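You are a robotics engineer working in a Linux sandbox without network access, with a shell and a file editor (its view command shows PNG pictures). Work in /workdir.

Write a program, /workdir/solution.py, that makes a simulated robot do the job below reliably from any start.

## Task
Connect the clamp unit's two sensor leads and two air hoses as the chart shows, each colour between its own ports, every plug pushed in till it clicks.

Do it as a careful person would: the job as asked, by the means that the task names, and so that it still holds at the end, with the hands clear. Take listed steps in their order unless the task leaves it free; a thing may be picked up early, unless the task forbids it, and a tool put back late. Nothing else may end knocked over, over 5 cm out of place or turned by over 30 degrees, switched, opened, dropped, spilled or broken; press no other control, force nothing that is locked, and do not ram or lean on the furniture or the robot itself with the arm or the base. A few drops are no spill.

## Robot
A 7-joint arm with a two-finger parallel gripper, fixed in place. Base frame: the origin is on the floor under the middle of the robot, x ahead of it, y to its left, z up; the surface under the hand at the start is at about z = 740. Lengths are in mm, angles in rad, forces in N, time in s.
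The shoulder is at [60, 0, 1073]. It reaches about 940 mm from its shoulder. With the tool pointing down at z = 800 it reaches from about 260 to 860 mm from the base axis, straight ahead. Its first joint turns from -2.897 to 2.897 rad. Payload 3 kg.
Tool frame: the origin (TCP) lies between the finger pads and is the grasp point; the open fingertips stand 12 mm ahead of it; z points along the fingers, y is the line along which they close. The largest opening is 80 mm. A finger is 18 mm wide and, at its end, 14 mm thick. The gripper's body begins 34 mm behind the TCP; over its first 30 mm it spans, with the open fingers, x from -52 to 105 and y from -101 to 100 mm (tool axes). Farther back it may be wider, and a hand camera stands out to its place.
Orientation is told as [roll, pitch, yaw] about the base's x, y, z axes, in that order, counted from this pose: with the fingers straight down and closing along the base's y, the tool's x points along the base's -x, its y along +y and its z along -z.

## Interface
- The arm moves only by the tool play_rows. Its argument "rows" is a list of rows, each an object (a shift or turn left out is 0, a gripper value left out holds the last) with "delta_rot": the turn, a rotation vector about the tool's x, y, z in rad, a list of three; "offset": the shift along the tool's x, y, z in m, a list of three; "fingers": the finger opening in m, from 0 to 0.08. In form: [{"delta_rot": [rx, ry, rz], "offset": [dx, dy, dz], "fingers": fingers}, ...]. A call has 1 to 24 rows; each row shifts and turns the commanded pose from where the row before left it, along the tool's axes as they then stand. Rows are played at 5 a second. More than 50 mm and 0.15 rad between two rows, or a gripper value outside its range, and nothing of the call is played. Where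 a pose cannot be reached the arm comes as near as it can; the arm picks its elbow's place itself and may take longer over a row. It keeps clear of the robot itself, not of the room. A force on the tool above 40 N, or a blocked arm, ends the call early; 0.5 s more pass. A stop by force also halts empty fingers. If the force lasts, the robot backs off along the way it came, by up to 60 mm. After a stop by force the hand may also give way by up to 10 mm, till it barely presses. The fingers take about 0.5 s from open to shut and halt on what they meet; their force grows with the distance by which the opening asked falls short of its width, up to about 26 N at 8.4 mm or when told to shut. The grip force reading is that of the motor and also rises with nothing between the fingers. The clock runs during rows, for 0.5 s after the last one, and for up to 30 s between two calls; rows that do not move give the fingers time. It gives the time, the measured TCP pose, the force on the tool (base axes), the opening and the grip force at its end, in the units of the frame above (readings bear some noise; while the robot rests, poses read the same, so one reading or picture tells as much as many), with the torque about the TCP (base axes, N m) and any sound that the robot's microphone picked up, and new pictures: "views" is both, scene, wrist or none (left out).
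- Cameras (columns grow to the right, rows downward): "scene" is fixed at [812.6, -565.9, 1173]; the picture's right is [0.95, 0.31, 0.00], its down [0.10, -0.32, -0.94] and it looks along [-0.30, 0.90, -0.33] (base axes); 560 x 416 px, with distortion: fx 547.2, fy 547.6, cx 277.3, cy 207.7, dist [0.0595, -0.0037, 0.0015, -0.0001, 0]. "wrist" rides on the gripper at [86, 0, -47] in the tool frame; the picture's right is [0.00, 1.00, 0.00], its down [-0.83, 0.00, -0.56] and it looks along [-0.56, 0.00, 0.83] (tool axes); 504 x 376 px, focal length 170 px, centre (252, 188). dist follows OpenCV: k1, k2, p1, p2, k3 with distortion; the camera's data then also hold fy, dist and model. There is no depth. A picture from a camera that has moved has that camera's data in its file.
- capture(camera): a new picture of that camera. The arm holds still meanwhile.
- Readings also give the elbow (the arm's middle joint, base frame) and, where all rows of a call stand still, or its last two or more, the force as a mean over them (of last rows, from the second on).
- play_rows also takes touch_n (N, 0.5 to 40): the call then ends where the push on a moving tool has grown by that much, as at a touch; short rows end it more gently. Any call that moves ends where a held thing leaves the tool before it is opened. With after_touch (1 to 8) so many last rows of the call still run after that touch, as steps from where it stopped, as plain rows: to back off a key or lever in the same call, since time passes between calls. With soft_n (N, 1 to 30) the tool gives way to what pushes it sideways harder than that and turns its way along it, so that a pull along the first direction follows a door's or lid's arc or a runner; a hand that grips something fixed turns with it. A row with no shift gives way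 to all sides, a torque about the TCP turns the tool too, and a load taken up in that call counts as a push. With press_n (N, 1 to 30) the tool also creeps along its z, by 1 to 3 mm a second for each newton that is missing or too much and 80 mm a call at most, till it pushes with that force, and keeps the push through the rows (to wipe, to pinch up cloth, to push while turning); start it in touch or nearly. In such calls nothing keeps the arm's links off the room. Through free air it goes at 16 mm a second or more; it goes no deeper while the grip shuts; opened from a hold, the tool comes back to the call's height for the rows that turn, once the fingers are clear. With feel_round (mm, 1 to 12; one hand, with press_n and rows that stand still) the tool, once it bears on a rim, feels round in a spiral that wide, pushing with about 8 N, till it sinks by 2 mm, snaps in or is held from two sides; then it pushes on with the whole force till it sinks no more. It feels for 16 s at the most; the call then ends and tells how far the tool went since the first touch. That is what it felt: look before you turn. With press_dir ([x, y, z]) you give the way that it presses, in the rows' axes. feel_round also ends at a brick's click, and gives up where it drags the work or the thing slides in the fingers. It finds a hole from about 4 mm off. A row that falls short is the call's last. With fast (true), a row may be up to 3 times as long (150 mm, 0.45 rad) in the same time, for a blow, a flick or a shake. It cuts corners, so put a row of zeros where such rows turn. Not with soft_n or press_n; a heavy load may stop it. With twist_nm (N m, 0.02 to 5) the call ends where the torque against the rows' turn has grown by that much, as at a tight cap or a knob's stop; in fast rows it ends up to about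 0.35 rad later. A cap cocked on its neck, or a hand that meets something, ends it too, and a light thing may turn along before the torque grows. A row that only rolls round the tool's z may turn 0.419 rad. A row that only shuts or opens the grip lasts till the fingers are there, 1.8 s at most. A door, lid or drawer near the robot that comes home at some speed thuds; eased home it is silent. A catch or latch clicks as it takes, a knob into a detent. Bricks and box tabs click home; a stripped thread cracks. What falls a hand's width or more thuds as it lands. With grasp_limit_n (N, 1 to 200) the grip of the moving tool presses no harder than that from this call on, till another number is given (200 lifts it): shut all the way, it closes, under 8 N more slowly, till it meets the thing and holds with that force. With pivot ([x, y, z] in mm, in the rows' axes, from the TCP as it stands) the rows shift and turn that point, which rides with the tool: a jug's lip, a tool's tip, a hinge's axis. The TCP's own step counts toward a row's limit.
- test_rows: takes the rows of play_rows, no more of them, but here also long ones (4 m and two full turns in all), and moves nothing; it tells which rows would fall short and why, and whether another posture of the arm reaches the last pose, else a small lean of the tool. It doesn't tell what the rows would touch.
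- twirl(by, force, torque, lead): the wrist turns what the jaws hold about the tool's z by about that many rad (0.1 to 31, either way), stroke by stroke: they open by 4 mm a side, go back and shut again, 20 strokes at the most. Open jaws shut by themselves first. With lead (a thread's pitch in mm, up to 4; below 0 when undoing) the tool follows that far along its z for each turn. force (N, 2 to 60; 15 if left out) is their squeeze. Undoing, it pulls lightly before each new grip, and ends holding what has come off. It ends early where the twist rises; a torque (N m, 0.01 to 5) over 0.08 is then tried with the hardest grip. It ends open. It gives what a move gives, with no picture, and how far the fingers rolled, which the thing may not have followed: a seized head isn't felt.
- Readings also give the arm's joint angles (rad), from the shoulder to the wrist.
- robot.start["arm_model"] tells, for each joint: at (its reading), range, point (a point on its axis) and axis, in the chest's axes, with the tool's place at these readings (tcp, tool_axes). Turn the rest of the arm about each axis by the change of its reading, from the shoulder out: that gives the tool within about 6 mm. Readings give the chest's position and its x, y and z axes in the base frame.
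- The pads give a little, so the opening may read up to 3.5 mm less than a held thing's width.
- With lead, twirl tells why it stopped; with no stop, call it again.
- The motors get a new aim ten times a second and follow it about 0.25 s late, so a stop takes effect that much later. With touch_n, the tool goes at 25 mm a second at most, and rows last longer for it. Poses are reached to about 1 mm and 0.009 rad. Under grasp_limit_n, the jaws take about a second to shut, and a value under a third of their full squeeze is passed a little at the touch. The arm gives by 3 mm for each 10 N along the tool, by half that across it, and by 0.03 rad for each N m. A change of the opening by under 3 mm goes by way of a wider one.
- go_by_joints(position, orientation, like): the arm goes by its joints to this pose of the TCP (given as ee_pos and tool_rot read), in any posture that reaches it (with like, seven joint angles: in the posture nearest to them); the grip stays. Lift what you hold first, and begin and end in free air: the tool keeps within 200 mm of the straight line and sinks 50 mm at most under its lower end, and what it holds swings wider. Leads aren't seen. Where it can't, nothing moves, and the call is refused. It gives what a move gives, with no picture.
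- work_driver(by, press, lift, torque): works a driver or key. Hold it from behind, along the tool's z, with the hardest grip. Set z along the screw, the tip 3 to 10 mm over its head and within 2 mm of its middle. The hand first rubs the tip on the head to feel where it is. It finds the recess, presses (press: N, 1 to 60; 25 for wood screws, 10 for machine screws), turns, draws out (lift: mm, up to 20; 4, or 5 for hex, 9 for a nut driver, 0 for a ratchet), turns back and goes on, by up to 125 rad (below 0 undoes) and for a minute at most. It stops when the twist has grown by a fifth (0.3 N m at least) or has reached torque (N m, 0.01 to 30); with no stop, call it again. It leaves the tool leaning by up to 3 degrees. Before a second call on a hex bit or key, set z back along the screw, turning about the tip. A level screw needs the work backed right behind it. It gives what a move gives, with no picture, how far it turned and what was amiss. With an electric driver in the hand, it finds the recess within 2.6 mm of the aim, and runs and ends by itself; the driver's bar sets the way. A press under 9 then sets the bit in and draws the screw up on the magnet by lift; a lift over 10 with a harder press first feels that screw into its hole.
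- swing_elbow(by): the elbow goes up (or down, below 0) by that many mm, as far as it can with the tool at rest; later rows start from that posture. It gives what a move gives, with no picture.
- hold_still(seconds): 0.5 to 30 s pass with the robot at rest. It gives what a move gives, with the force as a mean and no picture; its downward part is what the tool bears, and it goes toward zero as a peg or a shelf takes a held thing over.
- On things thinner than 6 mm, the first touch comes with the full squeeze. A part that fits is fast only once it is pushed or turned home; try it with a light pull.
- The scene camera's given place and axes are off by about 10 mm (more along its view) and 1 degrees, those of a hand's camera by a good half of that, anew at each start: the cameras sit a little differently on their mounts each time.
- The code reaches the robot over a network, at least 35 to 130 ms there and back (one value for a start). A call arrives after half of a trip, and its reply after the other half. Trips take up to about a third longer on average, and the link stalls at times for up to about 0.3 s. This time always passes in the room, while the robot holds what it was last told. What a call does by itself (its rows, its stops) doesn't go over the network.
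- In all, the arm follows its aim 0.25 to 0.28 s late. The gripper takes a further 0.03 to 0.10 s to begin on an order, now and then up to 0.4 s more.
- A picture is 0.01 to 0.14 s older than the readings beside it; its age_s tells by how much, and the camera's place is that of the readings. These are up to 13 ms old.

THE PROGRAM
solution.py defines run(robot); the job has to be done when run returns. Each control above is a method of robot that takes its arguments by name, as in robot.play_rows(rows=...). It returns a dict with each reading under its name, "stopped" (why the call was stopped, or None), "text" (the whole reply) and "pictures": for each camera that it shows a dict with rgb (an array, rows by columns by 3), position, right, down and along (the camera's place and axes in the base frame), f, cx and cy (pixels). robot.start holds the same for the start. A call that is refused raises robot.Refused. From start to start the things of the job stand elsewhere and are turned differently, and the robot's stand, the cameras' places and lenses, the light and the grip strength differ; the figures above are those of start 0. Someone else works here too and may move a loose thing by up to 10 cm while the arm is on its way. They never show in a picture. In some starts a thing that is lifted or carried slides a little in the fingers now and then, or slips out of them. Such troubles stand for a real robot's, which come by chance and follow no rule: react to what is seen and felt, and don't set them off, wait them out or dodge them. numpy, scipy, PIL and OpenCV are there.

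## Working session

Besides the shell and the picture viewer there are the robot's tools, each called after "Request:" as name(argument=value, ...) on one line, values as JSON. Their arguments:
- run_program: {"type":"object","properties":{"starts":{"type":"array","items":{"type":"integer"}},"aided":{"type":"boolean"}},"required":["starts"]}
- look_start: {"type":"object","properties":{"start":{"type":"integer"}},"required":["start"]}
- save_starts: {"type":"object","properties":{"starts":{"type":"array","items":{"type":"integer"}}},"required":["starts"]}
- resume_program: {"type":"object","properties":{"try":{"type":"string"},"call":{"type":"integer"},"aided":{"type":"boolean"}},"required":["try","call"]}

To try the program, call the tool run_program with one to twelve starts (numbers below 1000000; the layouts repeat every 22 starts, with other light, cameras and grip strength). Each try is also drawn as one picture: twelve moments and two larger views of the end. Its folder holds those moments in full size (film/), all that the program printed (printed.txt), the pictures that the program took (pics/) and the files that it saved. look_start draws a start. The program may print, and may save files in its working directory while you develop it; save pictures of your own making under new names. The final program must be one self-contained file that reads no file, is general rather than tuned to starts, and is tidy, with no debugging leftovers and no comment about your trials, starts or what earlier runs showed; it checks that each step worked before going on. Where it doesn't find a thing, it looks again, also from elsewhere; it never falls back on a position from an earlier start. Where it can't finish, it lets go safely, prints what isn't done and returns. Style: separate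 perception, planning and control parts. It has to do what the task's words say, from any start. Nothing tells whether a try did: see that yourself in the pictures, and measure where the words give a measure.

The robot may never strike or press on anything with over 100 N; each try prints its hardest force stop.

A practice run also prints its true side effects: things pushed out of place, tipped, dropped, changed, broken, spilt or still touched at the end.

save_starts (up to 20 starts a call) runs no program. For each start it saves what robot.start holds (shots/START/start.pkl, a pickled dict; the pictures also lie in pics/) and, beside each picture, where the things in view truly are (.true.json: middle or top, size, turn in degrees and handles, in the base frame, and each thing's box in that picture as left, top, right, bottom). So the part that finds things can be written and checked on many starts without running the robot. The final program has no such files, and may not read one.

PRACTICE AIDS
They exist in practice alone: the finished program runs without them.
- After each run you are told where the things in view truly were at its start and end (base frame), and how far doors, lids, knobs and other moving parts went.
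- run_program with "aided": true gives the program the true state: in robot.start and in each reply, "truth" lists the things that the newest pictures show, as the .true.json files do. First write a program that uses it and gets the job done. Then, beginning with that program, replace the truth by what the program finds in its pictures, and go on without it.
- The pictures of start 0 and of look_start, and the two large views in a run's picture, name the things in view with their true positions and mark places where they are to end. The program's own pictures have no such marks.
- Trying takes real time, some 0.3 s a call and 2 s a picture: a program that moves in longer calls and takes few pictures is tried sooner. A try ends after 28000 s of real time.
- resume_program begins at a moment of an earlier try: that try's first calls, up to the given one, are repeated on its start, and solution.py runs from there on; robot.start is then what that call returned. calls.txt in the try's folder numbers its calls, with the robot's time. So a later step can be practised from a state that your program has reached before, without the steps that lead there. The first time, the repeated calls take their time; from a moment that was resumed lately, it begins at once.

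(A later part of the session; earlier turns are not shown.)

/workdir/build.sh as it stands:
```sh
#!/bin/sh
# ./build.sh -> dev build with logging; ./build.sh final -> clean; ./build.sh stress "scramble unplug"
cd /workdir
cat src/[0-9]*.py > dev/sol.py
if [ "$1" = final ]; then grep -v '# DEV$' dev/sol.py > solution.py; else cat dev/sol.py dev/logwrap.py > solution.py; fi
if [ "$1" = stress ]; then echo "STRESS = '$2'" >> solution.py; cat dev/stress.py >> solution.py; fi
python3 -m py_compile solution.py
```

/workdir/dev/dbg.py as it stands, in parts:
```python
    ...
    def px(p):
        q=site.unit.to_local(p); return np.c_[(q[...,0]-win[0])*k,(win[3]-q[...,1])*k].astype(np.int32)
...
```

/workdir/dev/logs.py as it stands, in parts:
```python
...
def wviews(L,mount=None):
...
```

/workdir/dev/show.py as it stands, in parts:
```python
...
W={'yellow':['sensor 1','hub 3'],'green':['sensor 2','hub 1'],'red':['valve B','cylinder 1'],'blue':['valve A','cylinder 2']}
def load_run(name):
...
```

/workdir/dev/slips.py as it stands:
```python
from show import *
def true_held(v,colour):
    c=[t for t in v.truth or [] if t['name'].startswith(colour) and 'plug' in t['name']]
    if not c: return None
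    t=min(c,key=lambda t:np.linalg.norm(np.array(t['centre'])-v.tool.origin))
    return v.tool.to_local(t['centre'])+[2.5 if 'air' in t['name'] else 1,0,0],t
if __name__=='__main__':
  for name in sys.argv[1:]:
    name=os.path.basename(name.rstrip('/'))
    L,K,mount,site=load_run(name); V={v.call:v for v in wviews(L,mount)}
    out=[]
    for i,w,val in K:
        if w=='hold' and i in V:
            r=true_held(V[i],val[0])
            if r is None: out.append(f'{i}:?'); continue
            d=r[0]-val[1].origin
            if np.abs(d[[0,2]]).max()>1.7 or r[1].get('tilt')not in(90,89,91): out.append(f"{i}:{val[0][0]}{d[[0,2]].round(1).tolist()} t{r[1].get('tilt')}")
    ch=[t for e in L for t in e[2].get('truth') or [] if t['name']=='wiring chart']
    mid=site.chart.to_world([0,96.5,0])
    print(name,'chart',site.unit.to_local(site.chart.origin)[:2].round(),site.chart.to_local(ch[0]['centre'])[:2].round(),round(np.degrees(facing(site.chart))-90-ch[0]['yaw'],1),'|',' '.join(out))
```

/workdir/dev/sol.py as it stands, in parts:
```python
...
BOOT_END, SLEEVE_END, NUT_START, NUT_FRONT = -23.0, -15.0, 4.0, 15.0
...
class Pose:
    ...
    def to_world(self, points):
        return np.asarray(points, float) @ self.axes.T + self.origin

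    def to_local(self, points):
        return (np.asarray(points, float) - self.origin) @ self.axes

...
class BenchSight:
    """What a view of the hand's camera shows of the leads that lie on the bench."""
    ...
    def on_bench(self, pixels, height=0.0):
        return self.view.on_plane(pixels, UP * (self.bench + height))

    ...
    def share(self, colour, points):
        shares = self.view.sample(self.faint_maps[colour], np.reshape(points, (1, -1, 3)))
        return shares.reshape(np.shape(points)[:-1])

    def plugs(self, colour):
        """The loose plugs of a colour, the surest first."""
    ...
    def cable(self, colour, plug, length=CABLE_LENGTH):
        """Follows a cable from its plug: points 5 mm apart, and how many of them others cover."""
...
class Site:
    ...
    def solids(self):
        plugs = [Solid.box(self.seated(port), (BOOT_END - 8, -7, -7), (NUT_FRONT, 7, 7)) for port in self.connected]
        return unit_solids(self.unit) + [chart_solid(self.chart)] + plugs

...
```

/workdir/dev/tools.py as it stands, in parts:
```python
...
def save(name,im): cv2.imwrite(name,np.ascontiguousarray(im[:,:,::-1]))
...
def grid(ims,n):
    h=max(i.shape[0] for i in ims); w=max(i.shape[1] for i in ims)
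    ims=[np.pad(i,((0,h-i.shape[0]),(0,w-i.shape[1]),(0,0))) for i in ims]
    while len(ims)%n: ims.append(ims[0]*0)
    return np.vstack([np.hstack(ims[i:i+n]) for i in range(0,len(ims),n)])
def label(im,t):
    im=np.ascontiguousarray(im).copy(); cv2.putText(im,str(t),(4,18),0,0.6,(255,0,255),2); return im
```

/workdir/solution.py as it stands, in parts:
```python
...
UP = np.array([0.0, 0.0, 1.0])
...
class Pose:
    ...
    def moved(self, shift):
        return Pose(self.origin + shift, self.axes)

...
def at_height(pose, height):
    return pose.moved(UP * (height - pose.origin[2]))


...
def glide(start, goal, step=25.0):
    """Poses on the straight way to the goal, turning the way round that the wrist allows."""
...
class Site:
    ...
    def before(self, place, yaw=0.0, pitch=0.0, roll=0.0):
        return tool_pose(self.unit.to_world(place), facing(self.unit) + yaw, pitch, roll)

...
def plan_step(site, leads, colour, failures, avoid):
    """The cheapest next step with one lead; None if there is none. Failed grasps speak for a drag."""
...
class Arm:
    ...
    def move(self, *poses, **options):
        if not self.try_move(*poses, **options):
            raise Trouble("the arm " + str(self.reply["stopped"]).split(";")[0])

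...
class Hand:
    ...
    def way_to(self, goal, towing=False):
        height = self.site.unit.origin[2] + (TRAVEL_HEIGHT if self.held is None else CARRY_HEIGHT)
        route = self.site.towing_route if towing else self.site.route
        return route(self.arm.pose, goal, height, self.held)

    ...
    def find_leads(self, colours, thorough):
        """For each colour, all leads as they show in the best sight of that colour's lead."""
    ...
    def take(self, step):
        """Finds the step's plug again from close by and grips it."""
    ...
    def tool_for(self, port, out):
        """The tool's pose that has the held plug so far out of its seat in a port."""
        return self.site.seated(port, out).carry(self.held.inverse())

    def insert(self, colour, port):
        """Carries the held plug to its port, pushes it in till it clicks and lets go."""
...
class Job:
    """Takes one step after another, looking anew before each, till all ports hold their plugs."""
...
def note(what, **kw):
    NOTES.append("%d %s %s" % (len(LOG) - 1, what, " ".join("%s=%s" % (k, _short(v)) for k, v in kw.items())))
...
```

View /workdir/v/a.png

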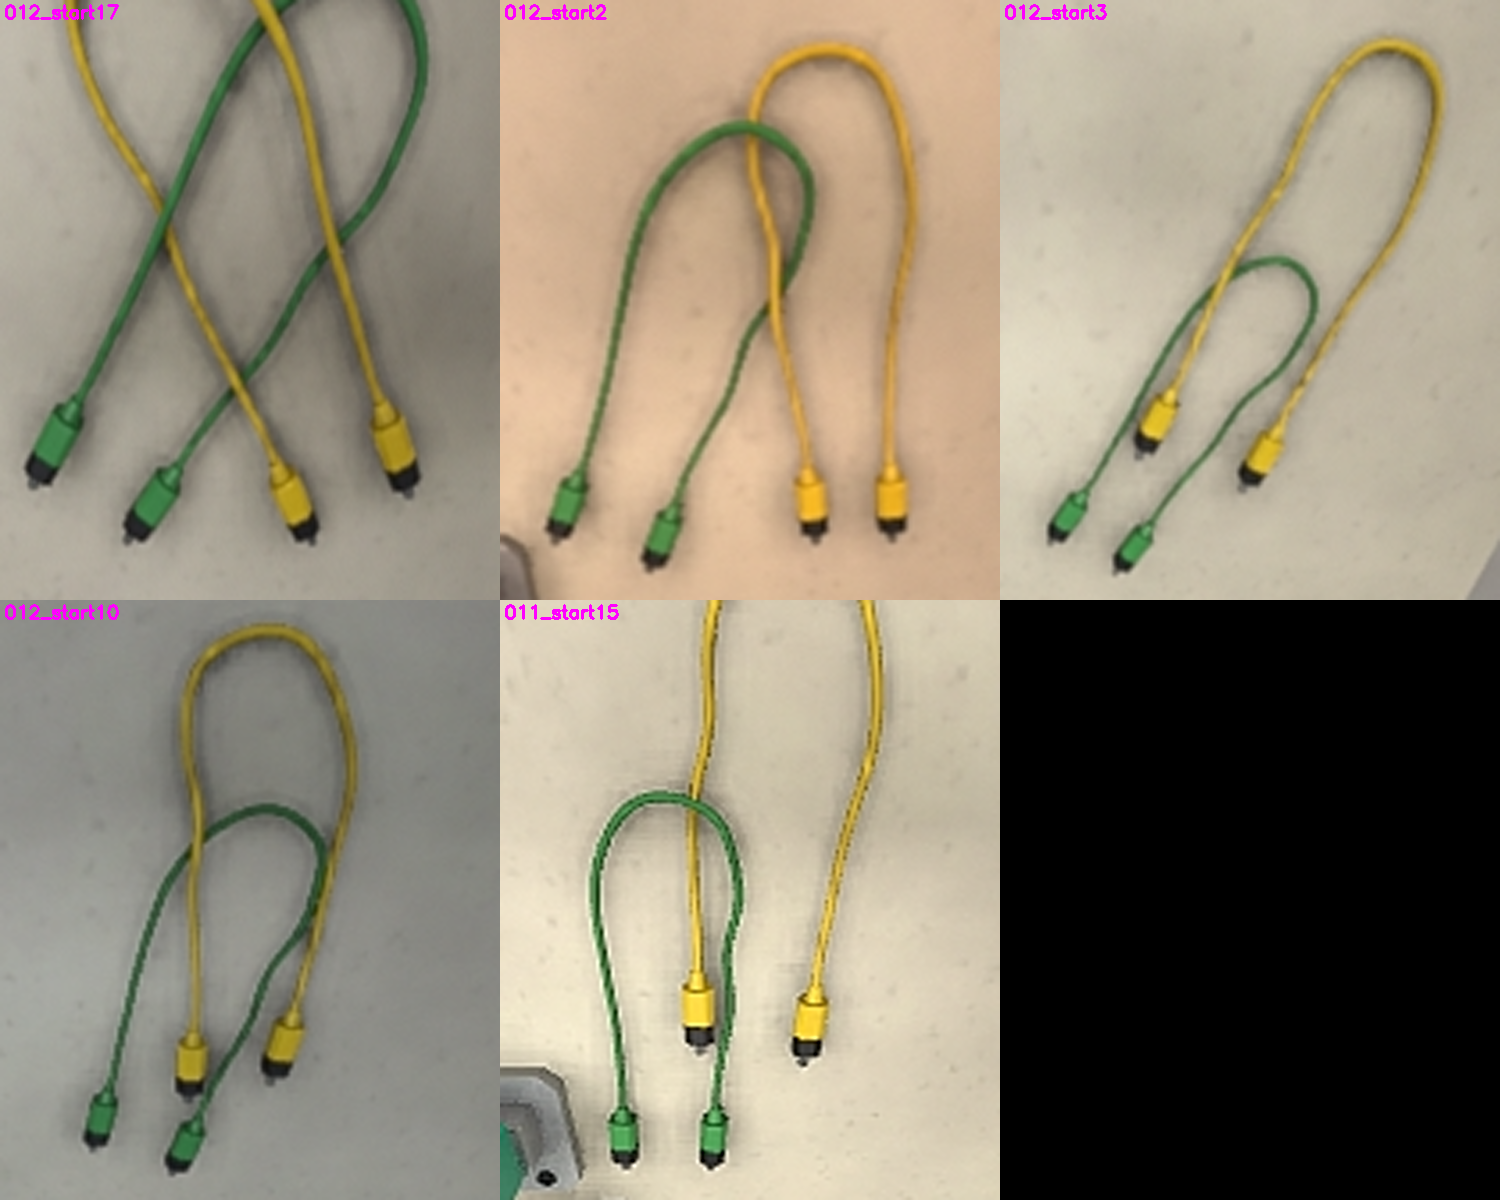

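```bash
cd /workdir; cp -r src bak/src_012; cat > dev/exp.py <<'E'

def _exp(job):
    site, hand, arm = job.site, job.hand, job.arm
    leads = hand.find_leads(["yellow"], 0)["yellow"]
    step = plan_step(site, leads, "yellow", 0, [])
    hand.take(step)
    middle = leads["yellow"].points.mean(0)
    start = arm.pose
    for h in (60, 130, 200, 270, 340, 410):
        s = min(h / 250, 1)
        goal = at_height(start.moved(s * (middle - start.origin)), site.bench + h)
        arm.move(goal, step=15, rest=3, views="both", touch_n=6)
        note("lift", h=h, F=np.array(arm.reply["wrist_force"]))
    top = site.before((-60, -150, 410 - 52), yaw=-1.0)
    arm.move(*glide(arm.pose, top, 20), rest=3, views="both")
    goal = hand.tool_for(step.port, 60).moved(UP * 25)
    way = glide(top, goal, 20)
    n = len(way)
    for k in range(4):
        arm.move(*way[k * n // 4:(k + 1) * n // 4], rest=2, views="both")
    hand.insert(step.colour, step.port)
    arm.move(*hand.way_to(site.before((-30, -90, 170))), rest=2, views="both")
Job.run = _exp
E
./build.sh; cat dev/exp.py >> solution.py
```

```text
(no output)
```

Request:
run_program(starts=[2,17], aided=true)

```text
start 2: the program ran to its end; ended at 115 s after 39 calls; force stops 0; side effects: none; picture: runs/013_start2/film.png
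truly, at the start (base frame, mm): yellow sensor lead middle [172.0, 462.0, 744.0]; yellow sensor plug middle [221.0, 563.0, 747.0], turned -35.0 degrees; yellow sensor plug middle [249.0, 537.0, 747.0], turned -35.0 degrees; green sensor lead middle [227.0, 433.0, 744.0]; green sensor plug middle [316.0, 499.0, 747.0], turned -65.0 degrees; green sensor plug middle [334.0, 454.0, 747.0], turned -68.0 degrees; blue air hose middle [484.0, 82.0, 743.0]; blue air plug middle [584.0, 132.0, 747.0], turned -76.0 degrees; blue air plug middle [596.0, 84.0, 747.0], turned -76.0 degrees; red air hose middle [703.0, -112.0, 743.0]; red air plug middle [752.0, -11.0, 747.0], turned -39.0 degrees; red air plug middle [791.0, -43.0, 747.0], turned -39.0 degrees
truly, at the end (base frame, mm): yellow sensor lead middle [340.0, 267.0, 753.0]; yellow sensor plug middle [216.0, 366.0, 747.0], turned 32.0 degrees; yellow sensor plug middle [481.0, 326.0, 792.0], turned -45.0 degrees; green sensor lead middle [219.0, 451.0, 743.0]; green sensor plug middle [314.0, 502.0, 747.0], turned -74.0 degrees; green sensor plug middle [332.0, 457.0, 747.0], turned -78.0 degrees; blue air hose middle [484.0, 82.0, 743.0]; blue air plug middle [584.0, 132.0, 747.0], turned -76.0 degrees; blue air plug middle [596.0, 84.0, 747.0], turned -76.0 degrees; red air hose middle [703.0, -112.0, 743.0]; red air plug middle [752.0, -11.0, 747.0], turned -39.0 degrees; red air plug middle [791.0, -43.0, 747.0], turned -39.0 degrees; wiring chart middle [740.0, 416.0, 873.0], turned -39.0 degrees
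Not done: green to sensor 2, green to hub 1, yellow to sensor 1, red to valve B, red to cylinder 1, blue to valve A, blue to cylinder 2

start 17: the program ran to its end; ended at 127 s after 40 calls; force stops 0; side effects: none; picture: runs/013_start17/film.png
truly, at the start (base frame, mm): yellow sensor lead middle [264.0, 559.0, 745.0]; yellow sensor plug middle [272.0, 669.0, 747.0], turned -17.0 degrees; yellow sensor plug middle [320.0, 655.0, 747.0], turned -17.0 degrees; green sensor lead middle [268.0, 567.0, 744.0]; green sensor plug middle [370.0, 606.0, 747.0], turned -83.0 degrees; green sensor plug middle [379.0, 557.0, 747.0], turned -82.0 degrees; blue air hose middle [551.0, 26.0, 743.0]; blue air plug middle [632.0, 104.0, 747.0], turned -59.0 degrees; blue air plug middle [658.0, 61.0, 747.0], turned -59.0 degrees; red air hose middle [846.0, -11.0, 743.0]; red air plug middle [836.0, 101.0, 747.0], turned -8.0 degrees; red air plug middle [886.0, 94.0, 747.0], turned -8.0 degrees
truly, at the end (base frame, mm): yellow sensor lead middle [342.0, 265.0, 753.0]; yellow sensor plug middle [216.0, 362.0, 747.0], turned 35.0 degrees; yellow sensor plug middle [481.0, 326.0, 792.0], turned -45.0 degrees; green sensor lead middle [258.0, 560.0, 743.0]; green sensor plug middle [372.0, 607.0, 747.0], turned -82.0 degrees; green sensor plug middle [357.0, 504.0, 747.0], turned -100.0 degrees; blue air hose middle [551.0, 26.0, 743.0]; blue air plug middle [632.0, 104.0, 747.0], turned -59.0 degrees; blue air plug middle [658.0, 61.0, 747.0], turned -59.0 degrees; red air hose middle [846.0, -11.0, 743.0]; red air plug middle [836.0, 101.0, 747.0], turned -8.0 degrees; red air plug middle [886.0, 94.0, 747.0], turned -8.0 degrees; wiring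 chart middle [718.0, 419.0, 873.0], turned -51.0 degrees
Not done: green to sensor 2, green to hub 1, yellow to sensor 1, red to valve B, red to cylinder 1, blue to valve A, blue to cylinder 2
```

```bash
cd /workdir/dev; cat ../runs/013_start2/notes.txt ../runs/013_start17/notes.txt | cut -c1-150; cat > t4.py <<'E'
from dbg import *
ims=[]
for name in ['013_start2','013_start17']:
    L,K,mount,site=load_run(name)
    for i,e in enumerate(L[1:],1):
        p=(e[2].get('pictures') or {}).get('scene')
        if p is not None: ims.append(label(u8(p['rgb'])[0:330,20:300],i))
save('v/a.png',grid(ims,6))
E
python3 t4.py
```

```text
10 calibration lock=0.77 misfit=0.14 count=8 unit=[393.4,433.4,791.4]
11 chart score=0.75 read=True
15 close off=[-2.8,0.7,0.0] turn=-0.03 cost=0.00 pitch=0.00
19 grip width=13.20
20 lift h=60 F=[-0.2,0.0,0.0]
21 lift h=130 F=[0.3,-0.2,0.1]
22 lift h=200 F=[0.3,0.0,-0.7]
23 lift h=270 F=[0.2,0.4,0.2]
24 lift h=340 F=[-0.2,0.1,-0.9]
25 lift h=410 F=[0.2,0.0,0.4]
32 hold quality=0.90 moved=[-0.5,0.4,-0.5] tip=8.01 width=13.10
34 push clicked=True miss=[0.1,-0.1,0.3]
35 pull stopped=True moved=0.00
39 end real=122.50 cpu=19.54 sim=114.90
10 calibration lock=0.78 misfit=0.12 count=8 unit=[393.6,433.7,791.9]
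11 chart score=1.00 read=True
16 close off=[-1.0,0.4,0.0] turn=-0.01 cost=0.00 pitch=0.00
20 grip width=13.70
21 lift h=60 F=[-0.3,-0.2,-0.4]
22 lift h=130 F=[0.1,-0.2,-1.2]
23 lift h=200 F=[-0.8,0.1,-1.0]
24 lift h=270 F=[0.1,0.0,-0.5]
25 lift h=340 F=[-0.7,0.7,0.0]
26 lift h=410 F=[-0.4,-0.2,-0.3]
33 hold quality=0.92 moved=[-2.0,0.6,1.0] tip=-2.73 width=13.70
35 push clicked=True miss=[0.2,-0.6,0.1]
36 pull stopped=True moved=0.07
40 end real=134.61 cpu=24.41 sim=127.20
```

View /workdir/v/a.png

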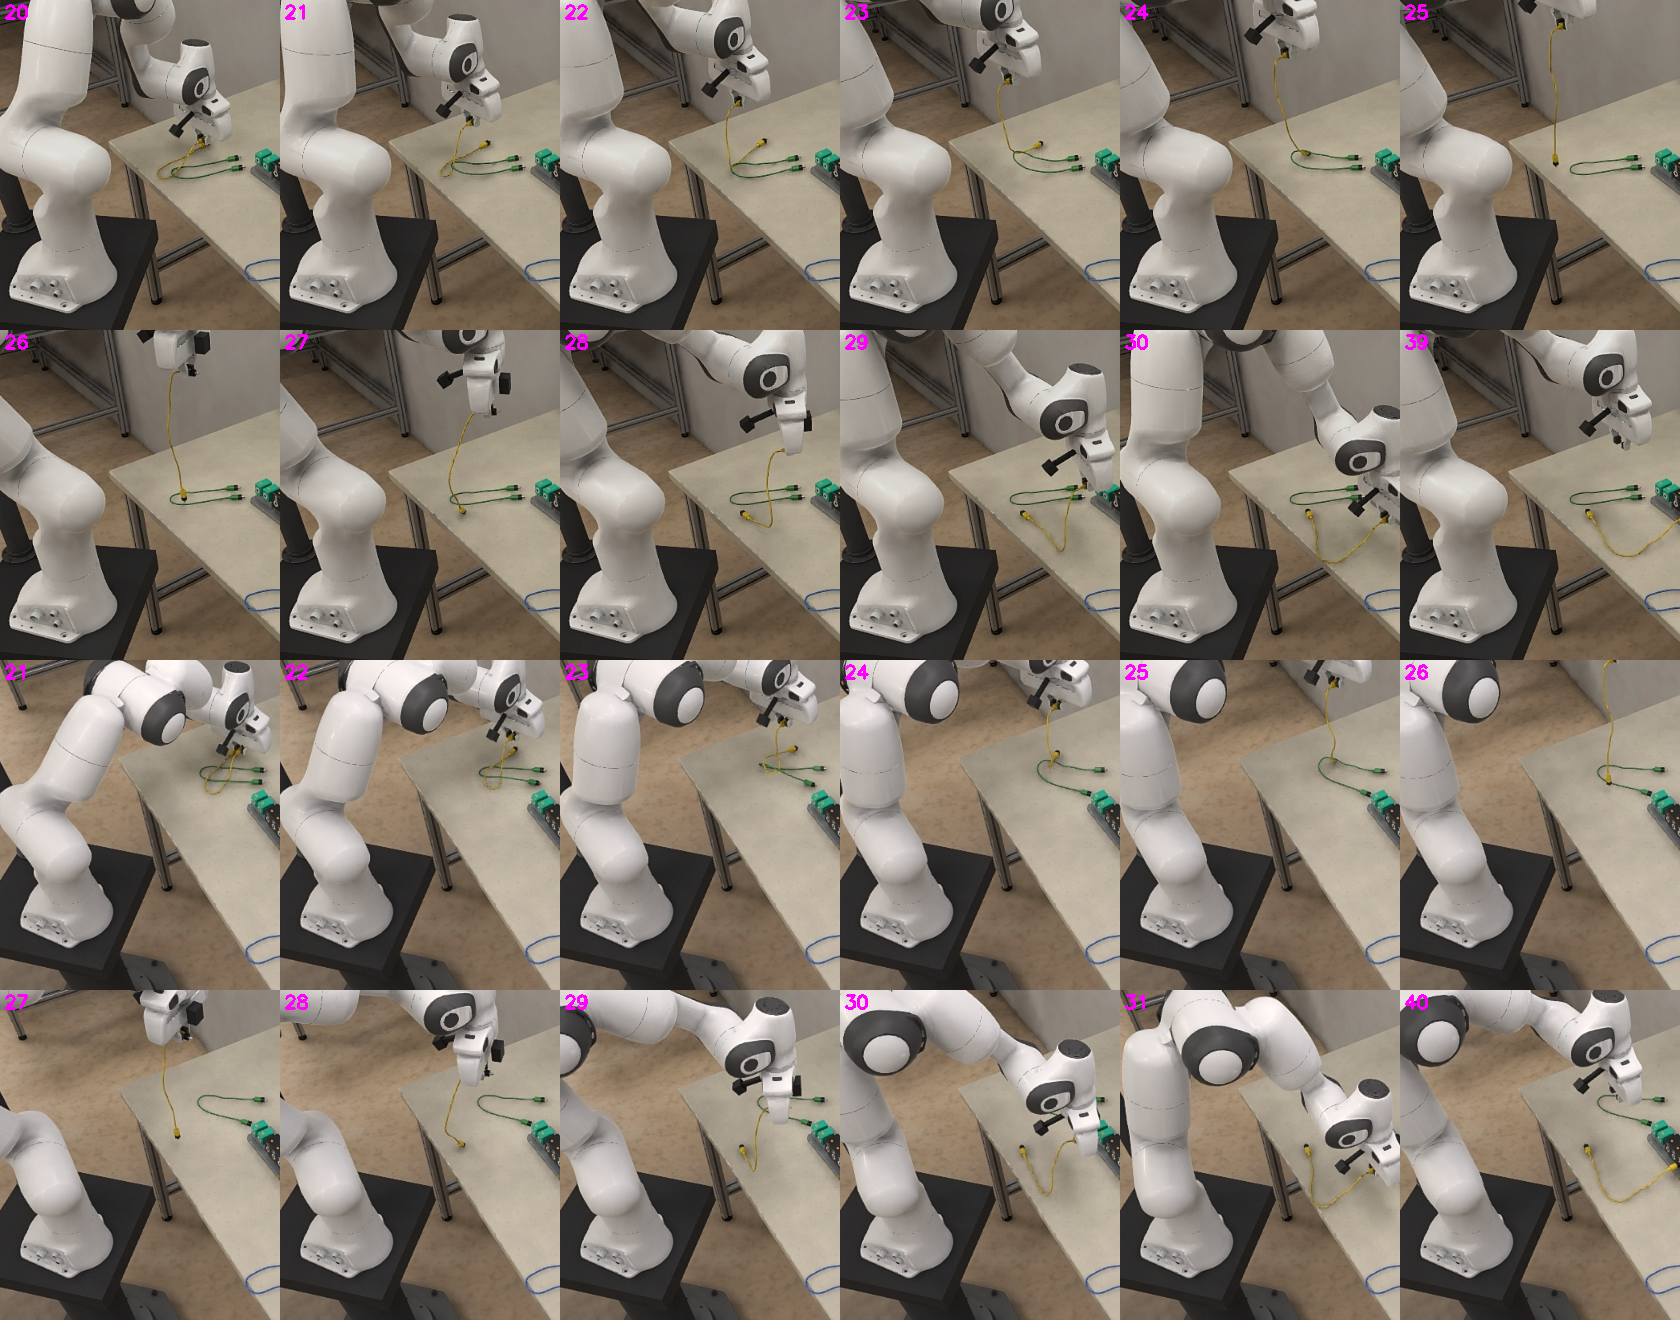

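```bash
cd /workdir/dev
cat > t5.py <<'E'
from dbg import *
import glob
for name in sorted(os.path.basename(p) for p in glob.glob('/workdir/runs/010_*'))[:6]:
    L,K,mount,site=load_run(name)
    out={}
    for v in wviews(L,mount):
        if 'look_from' not in v.stack: continue
        S=BenchSight(v,site.unit,site.solids())
        for c in W:
            if c in out: continue
            pl=S.plugs(c)
            if len(pl)==2 and all(abs(site.unit.to_local(p.origin)[0]-172)>215 for p in pl):
                cb,_=S.cable(c,pl[0],500)
                if len(cb)<40: continue
                d=np.linalg.norm(cb[:,:2]-pl[1].to_world([BOOT_END,0,0])[:2],axis=1)
                if d.min()<6:
                    k=d.argmin(); out[c]=round(np.linalg.norm(np.diff(np.r_[pl[0].to_world([[BOOT_END,0,0]]),cb[:k+1]],axis=0),axis=1).sum())
        if len(out)==4: break
    print(name,out)
E
python3 t5.py; python3 slips.py 2>&1 | tail -30
```

```text
010_start10 {'yellow': 356, 'green': 356, 'red': 346}
010_start13 {'green': 356, 'yellow': 356, 'red': 351, 'blue': 351}
010_start16 {'yellow': 356, 'red': 351, 'blue': 346}
010_start18 {'yellow': 361, 'green': 351, 'red': 346, 'blue': 351}
010_start4 {'yellow': 356, 'blue': 350, 'red': 346}
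010_start5 {'yellow': 356, 'green': 356, 'blue': 351, 'red': 346}
```

```bash
cd /workdir/dev; cat > t6.py <<'E'
from dbg import *
from scipy.spatial import cKDTree
# height profile of connected loops from two views
for name in ['010_start8','010_start9','010_start13','011_start7']:
    L,K,mount,site=load_run(name)
    site.connected={p:c for c in W for p in W[c]}
    V=wviews(L,mount)
    a=[v for v in V if 'inspect' in v.stack][0]
    b=[v for v in V if 'look_from' in v.stack][-1]
    Sa,Sb=(BenchSight(v,site.unit,site.solids()) for v in (a,b))
    for c in ('yellow','green'):
        r,cc=np.nonzero(Sa.maps[c]>0.6); px=np.c_[cc,r].astype(float)
        hs=np.arange(0,60,1.0)
        P=np.stack([Sa.on_bench(px,h) for h in hs],1)
        sh=Sb.share(c,P)
        ok=sh.max(1)>0.3
        h=(sh[ok]**3@hs)/(sh[ok]**3).sum(1)
        y=np.array([site.unit.to_local(Sa.on_bench(p[None],hh))[0,1] for p,hh in zip(px[ok],h)])
        print(name,c,' '.join('%d:%.0f'%(y0,np.median(h[abs(y-y0)<10])) for y0 in range(-50,-230,-20) if (abs(y-y0)<10).sum()>3))
E
python3 t6.py
```

```text
Traceback (most recent call last):
  File "/workdir/dev/t6.py", line 15, in <module>
    sh=Sb.share(c,P)
  File "/workdir/dev/sol.py", line 602, in share
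    shares = self.view.sample(self.faint_maps[colour], np.reshape(points, (1, -1, 3)))
  File "/workdir/dev/sol.py", line 240, in sample
    return cv2.remap(image, pixels, None, method)
           ~~~~~~~~~^^^^^^^^^^^^^^^^^^^^^^^^^^^^^
cv2.error: OpenCV(4.12.0) /io/opencv/modules/imgproc/src/imgwarp.cpp:1713: error: (-215:Assertion failed) dst.cols < SHRT_MAX && dst.rows < SHRT_MAX && src.cols < SHRT_MAX && src.rows < SHRT_MAX in function 'remap'
```

```bash
cd /workdir/dev; sed -i 's/sh=Sb.share(c,P)/sh=Sb.view.sample(Sb.faint_maps[c],P)/' t6.py; python3 t6.py; cat slips.py; grep -h "left the tool" ../runs/01[012]*/notes.txt | wc -l; grep -c "left the tool" ../runs/01[012]*/notes.txt | tr '\n' ' ' | sed 's#../runs/##g; s#/notes.txt##g'
```

```text
010_start8 yellow -70:44 -90:40
010_start8 green 
010_start9 yellow 
010_start9 green 
010_start13 yellow -50:49 -70:44 -90:35 -110:30
010_start13 green 
011_start7 yellow 
011_start7 green 
from show import *
def true_held(v,colour):
    c=[t for t in v.truth or [] if t['name'].startswith(colour) and 'plug' in t['name']]
    if not c: return None
    t=min(c,key=lambda t:np.linalg.norm(np.array(t['centre'])-v.tool.origin))
    return v.tool.to_local(t['centre'])+[2.5 if 'air' in t['name'] else 1,0,0],t
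if __name__=='__main__':
  for name in sys.argv[1:]:
    name=os.path.basename(name.rstrip('/'))
    L,K,mount,site=load_run(name); V={v.call:v for v in wviews(L,mount)}
    out=[]
    for i,w,val in K:
        if w=='hold' and i in V:
            r=true_held(V[i],val[0])
            if r is None: out.append(f'{i}:?'); continue
            d=r[0]-val[1].origin
            if np.abs(d[[0,2]]).max()>1.7 or r[1].get('tilt')not in(90,89,91): out.append(f"{i}:{val[0][0]}{d[[0,2]].round(1).tolist()} t{r[1].get('tilt')}")
    ch=[t for e in L for t in e[2].get('truth') or [] if t['name']=='wiring chart']
    mid=site.chart.to_world([0,96.5,0])
    print(name,'chart',site.unit.to_local(site.chart.origin)[:2].round(),site.chart.to_local(ch[0]['centre'])[:2].round(),round(np.degrees(facing(site.chart))-90-ch[0]['yaw'],1),'|',' '.join(out))
4
010_start10:0 010_start13:0 010_start16:0 010_start18:0 010_start4:0 010_start5:0 010_start8:0 010_start9:0 011_start11:1 011_start12:0 011_start14:0 011_start15:0 011_start17:0 011_start19:0 011_start2:0 011_start3:0 011_start6:0 011_start7:0 012_start10:0 012_start16:1 012_start17:0 012_start2:1 012_start3:1 012_start7:0 
```

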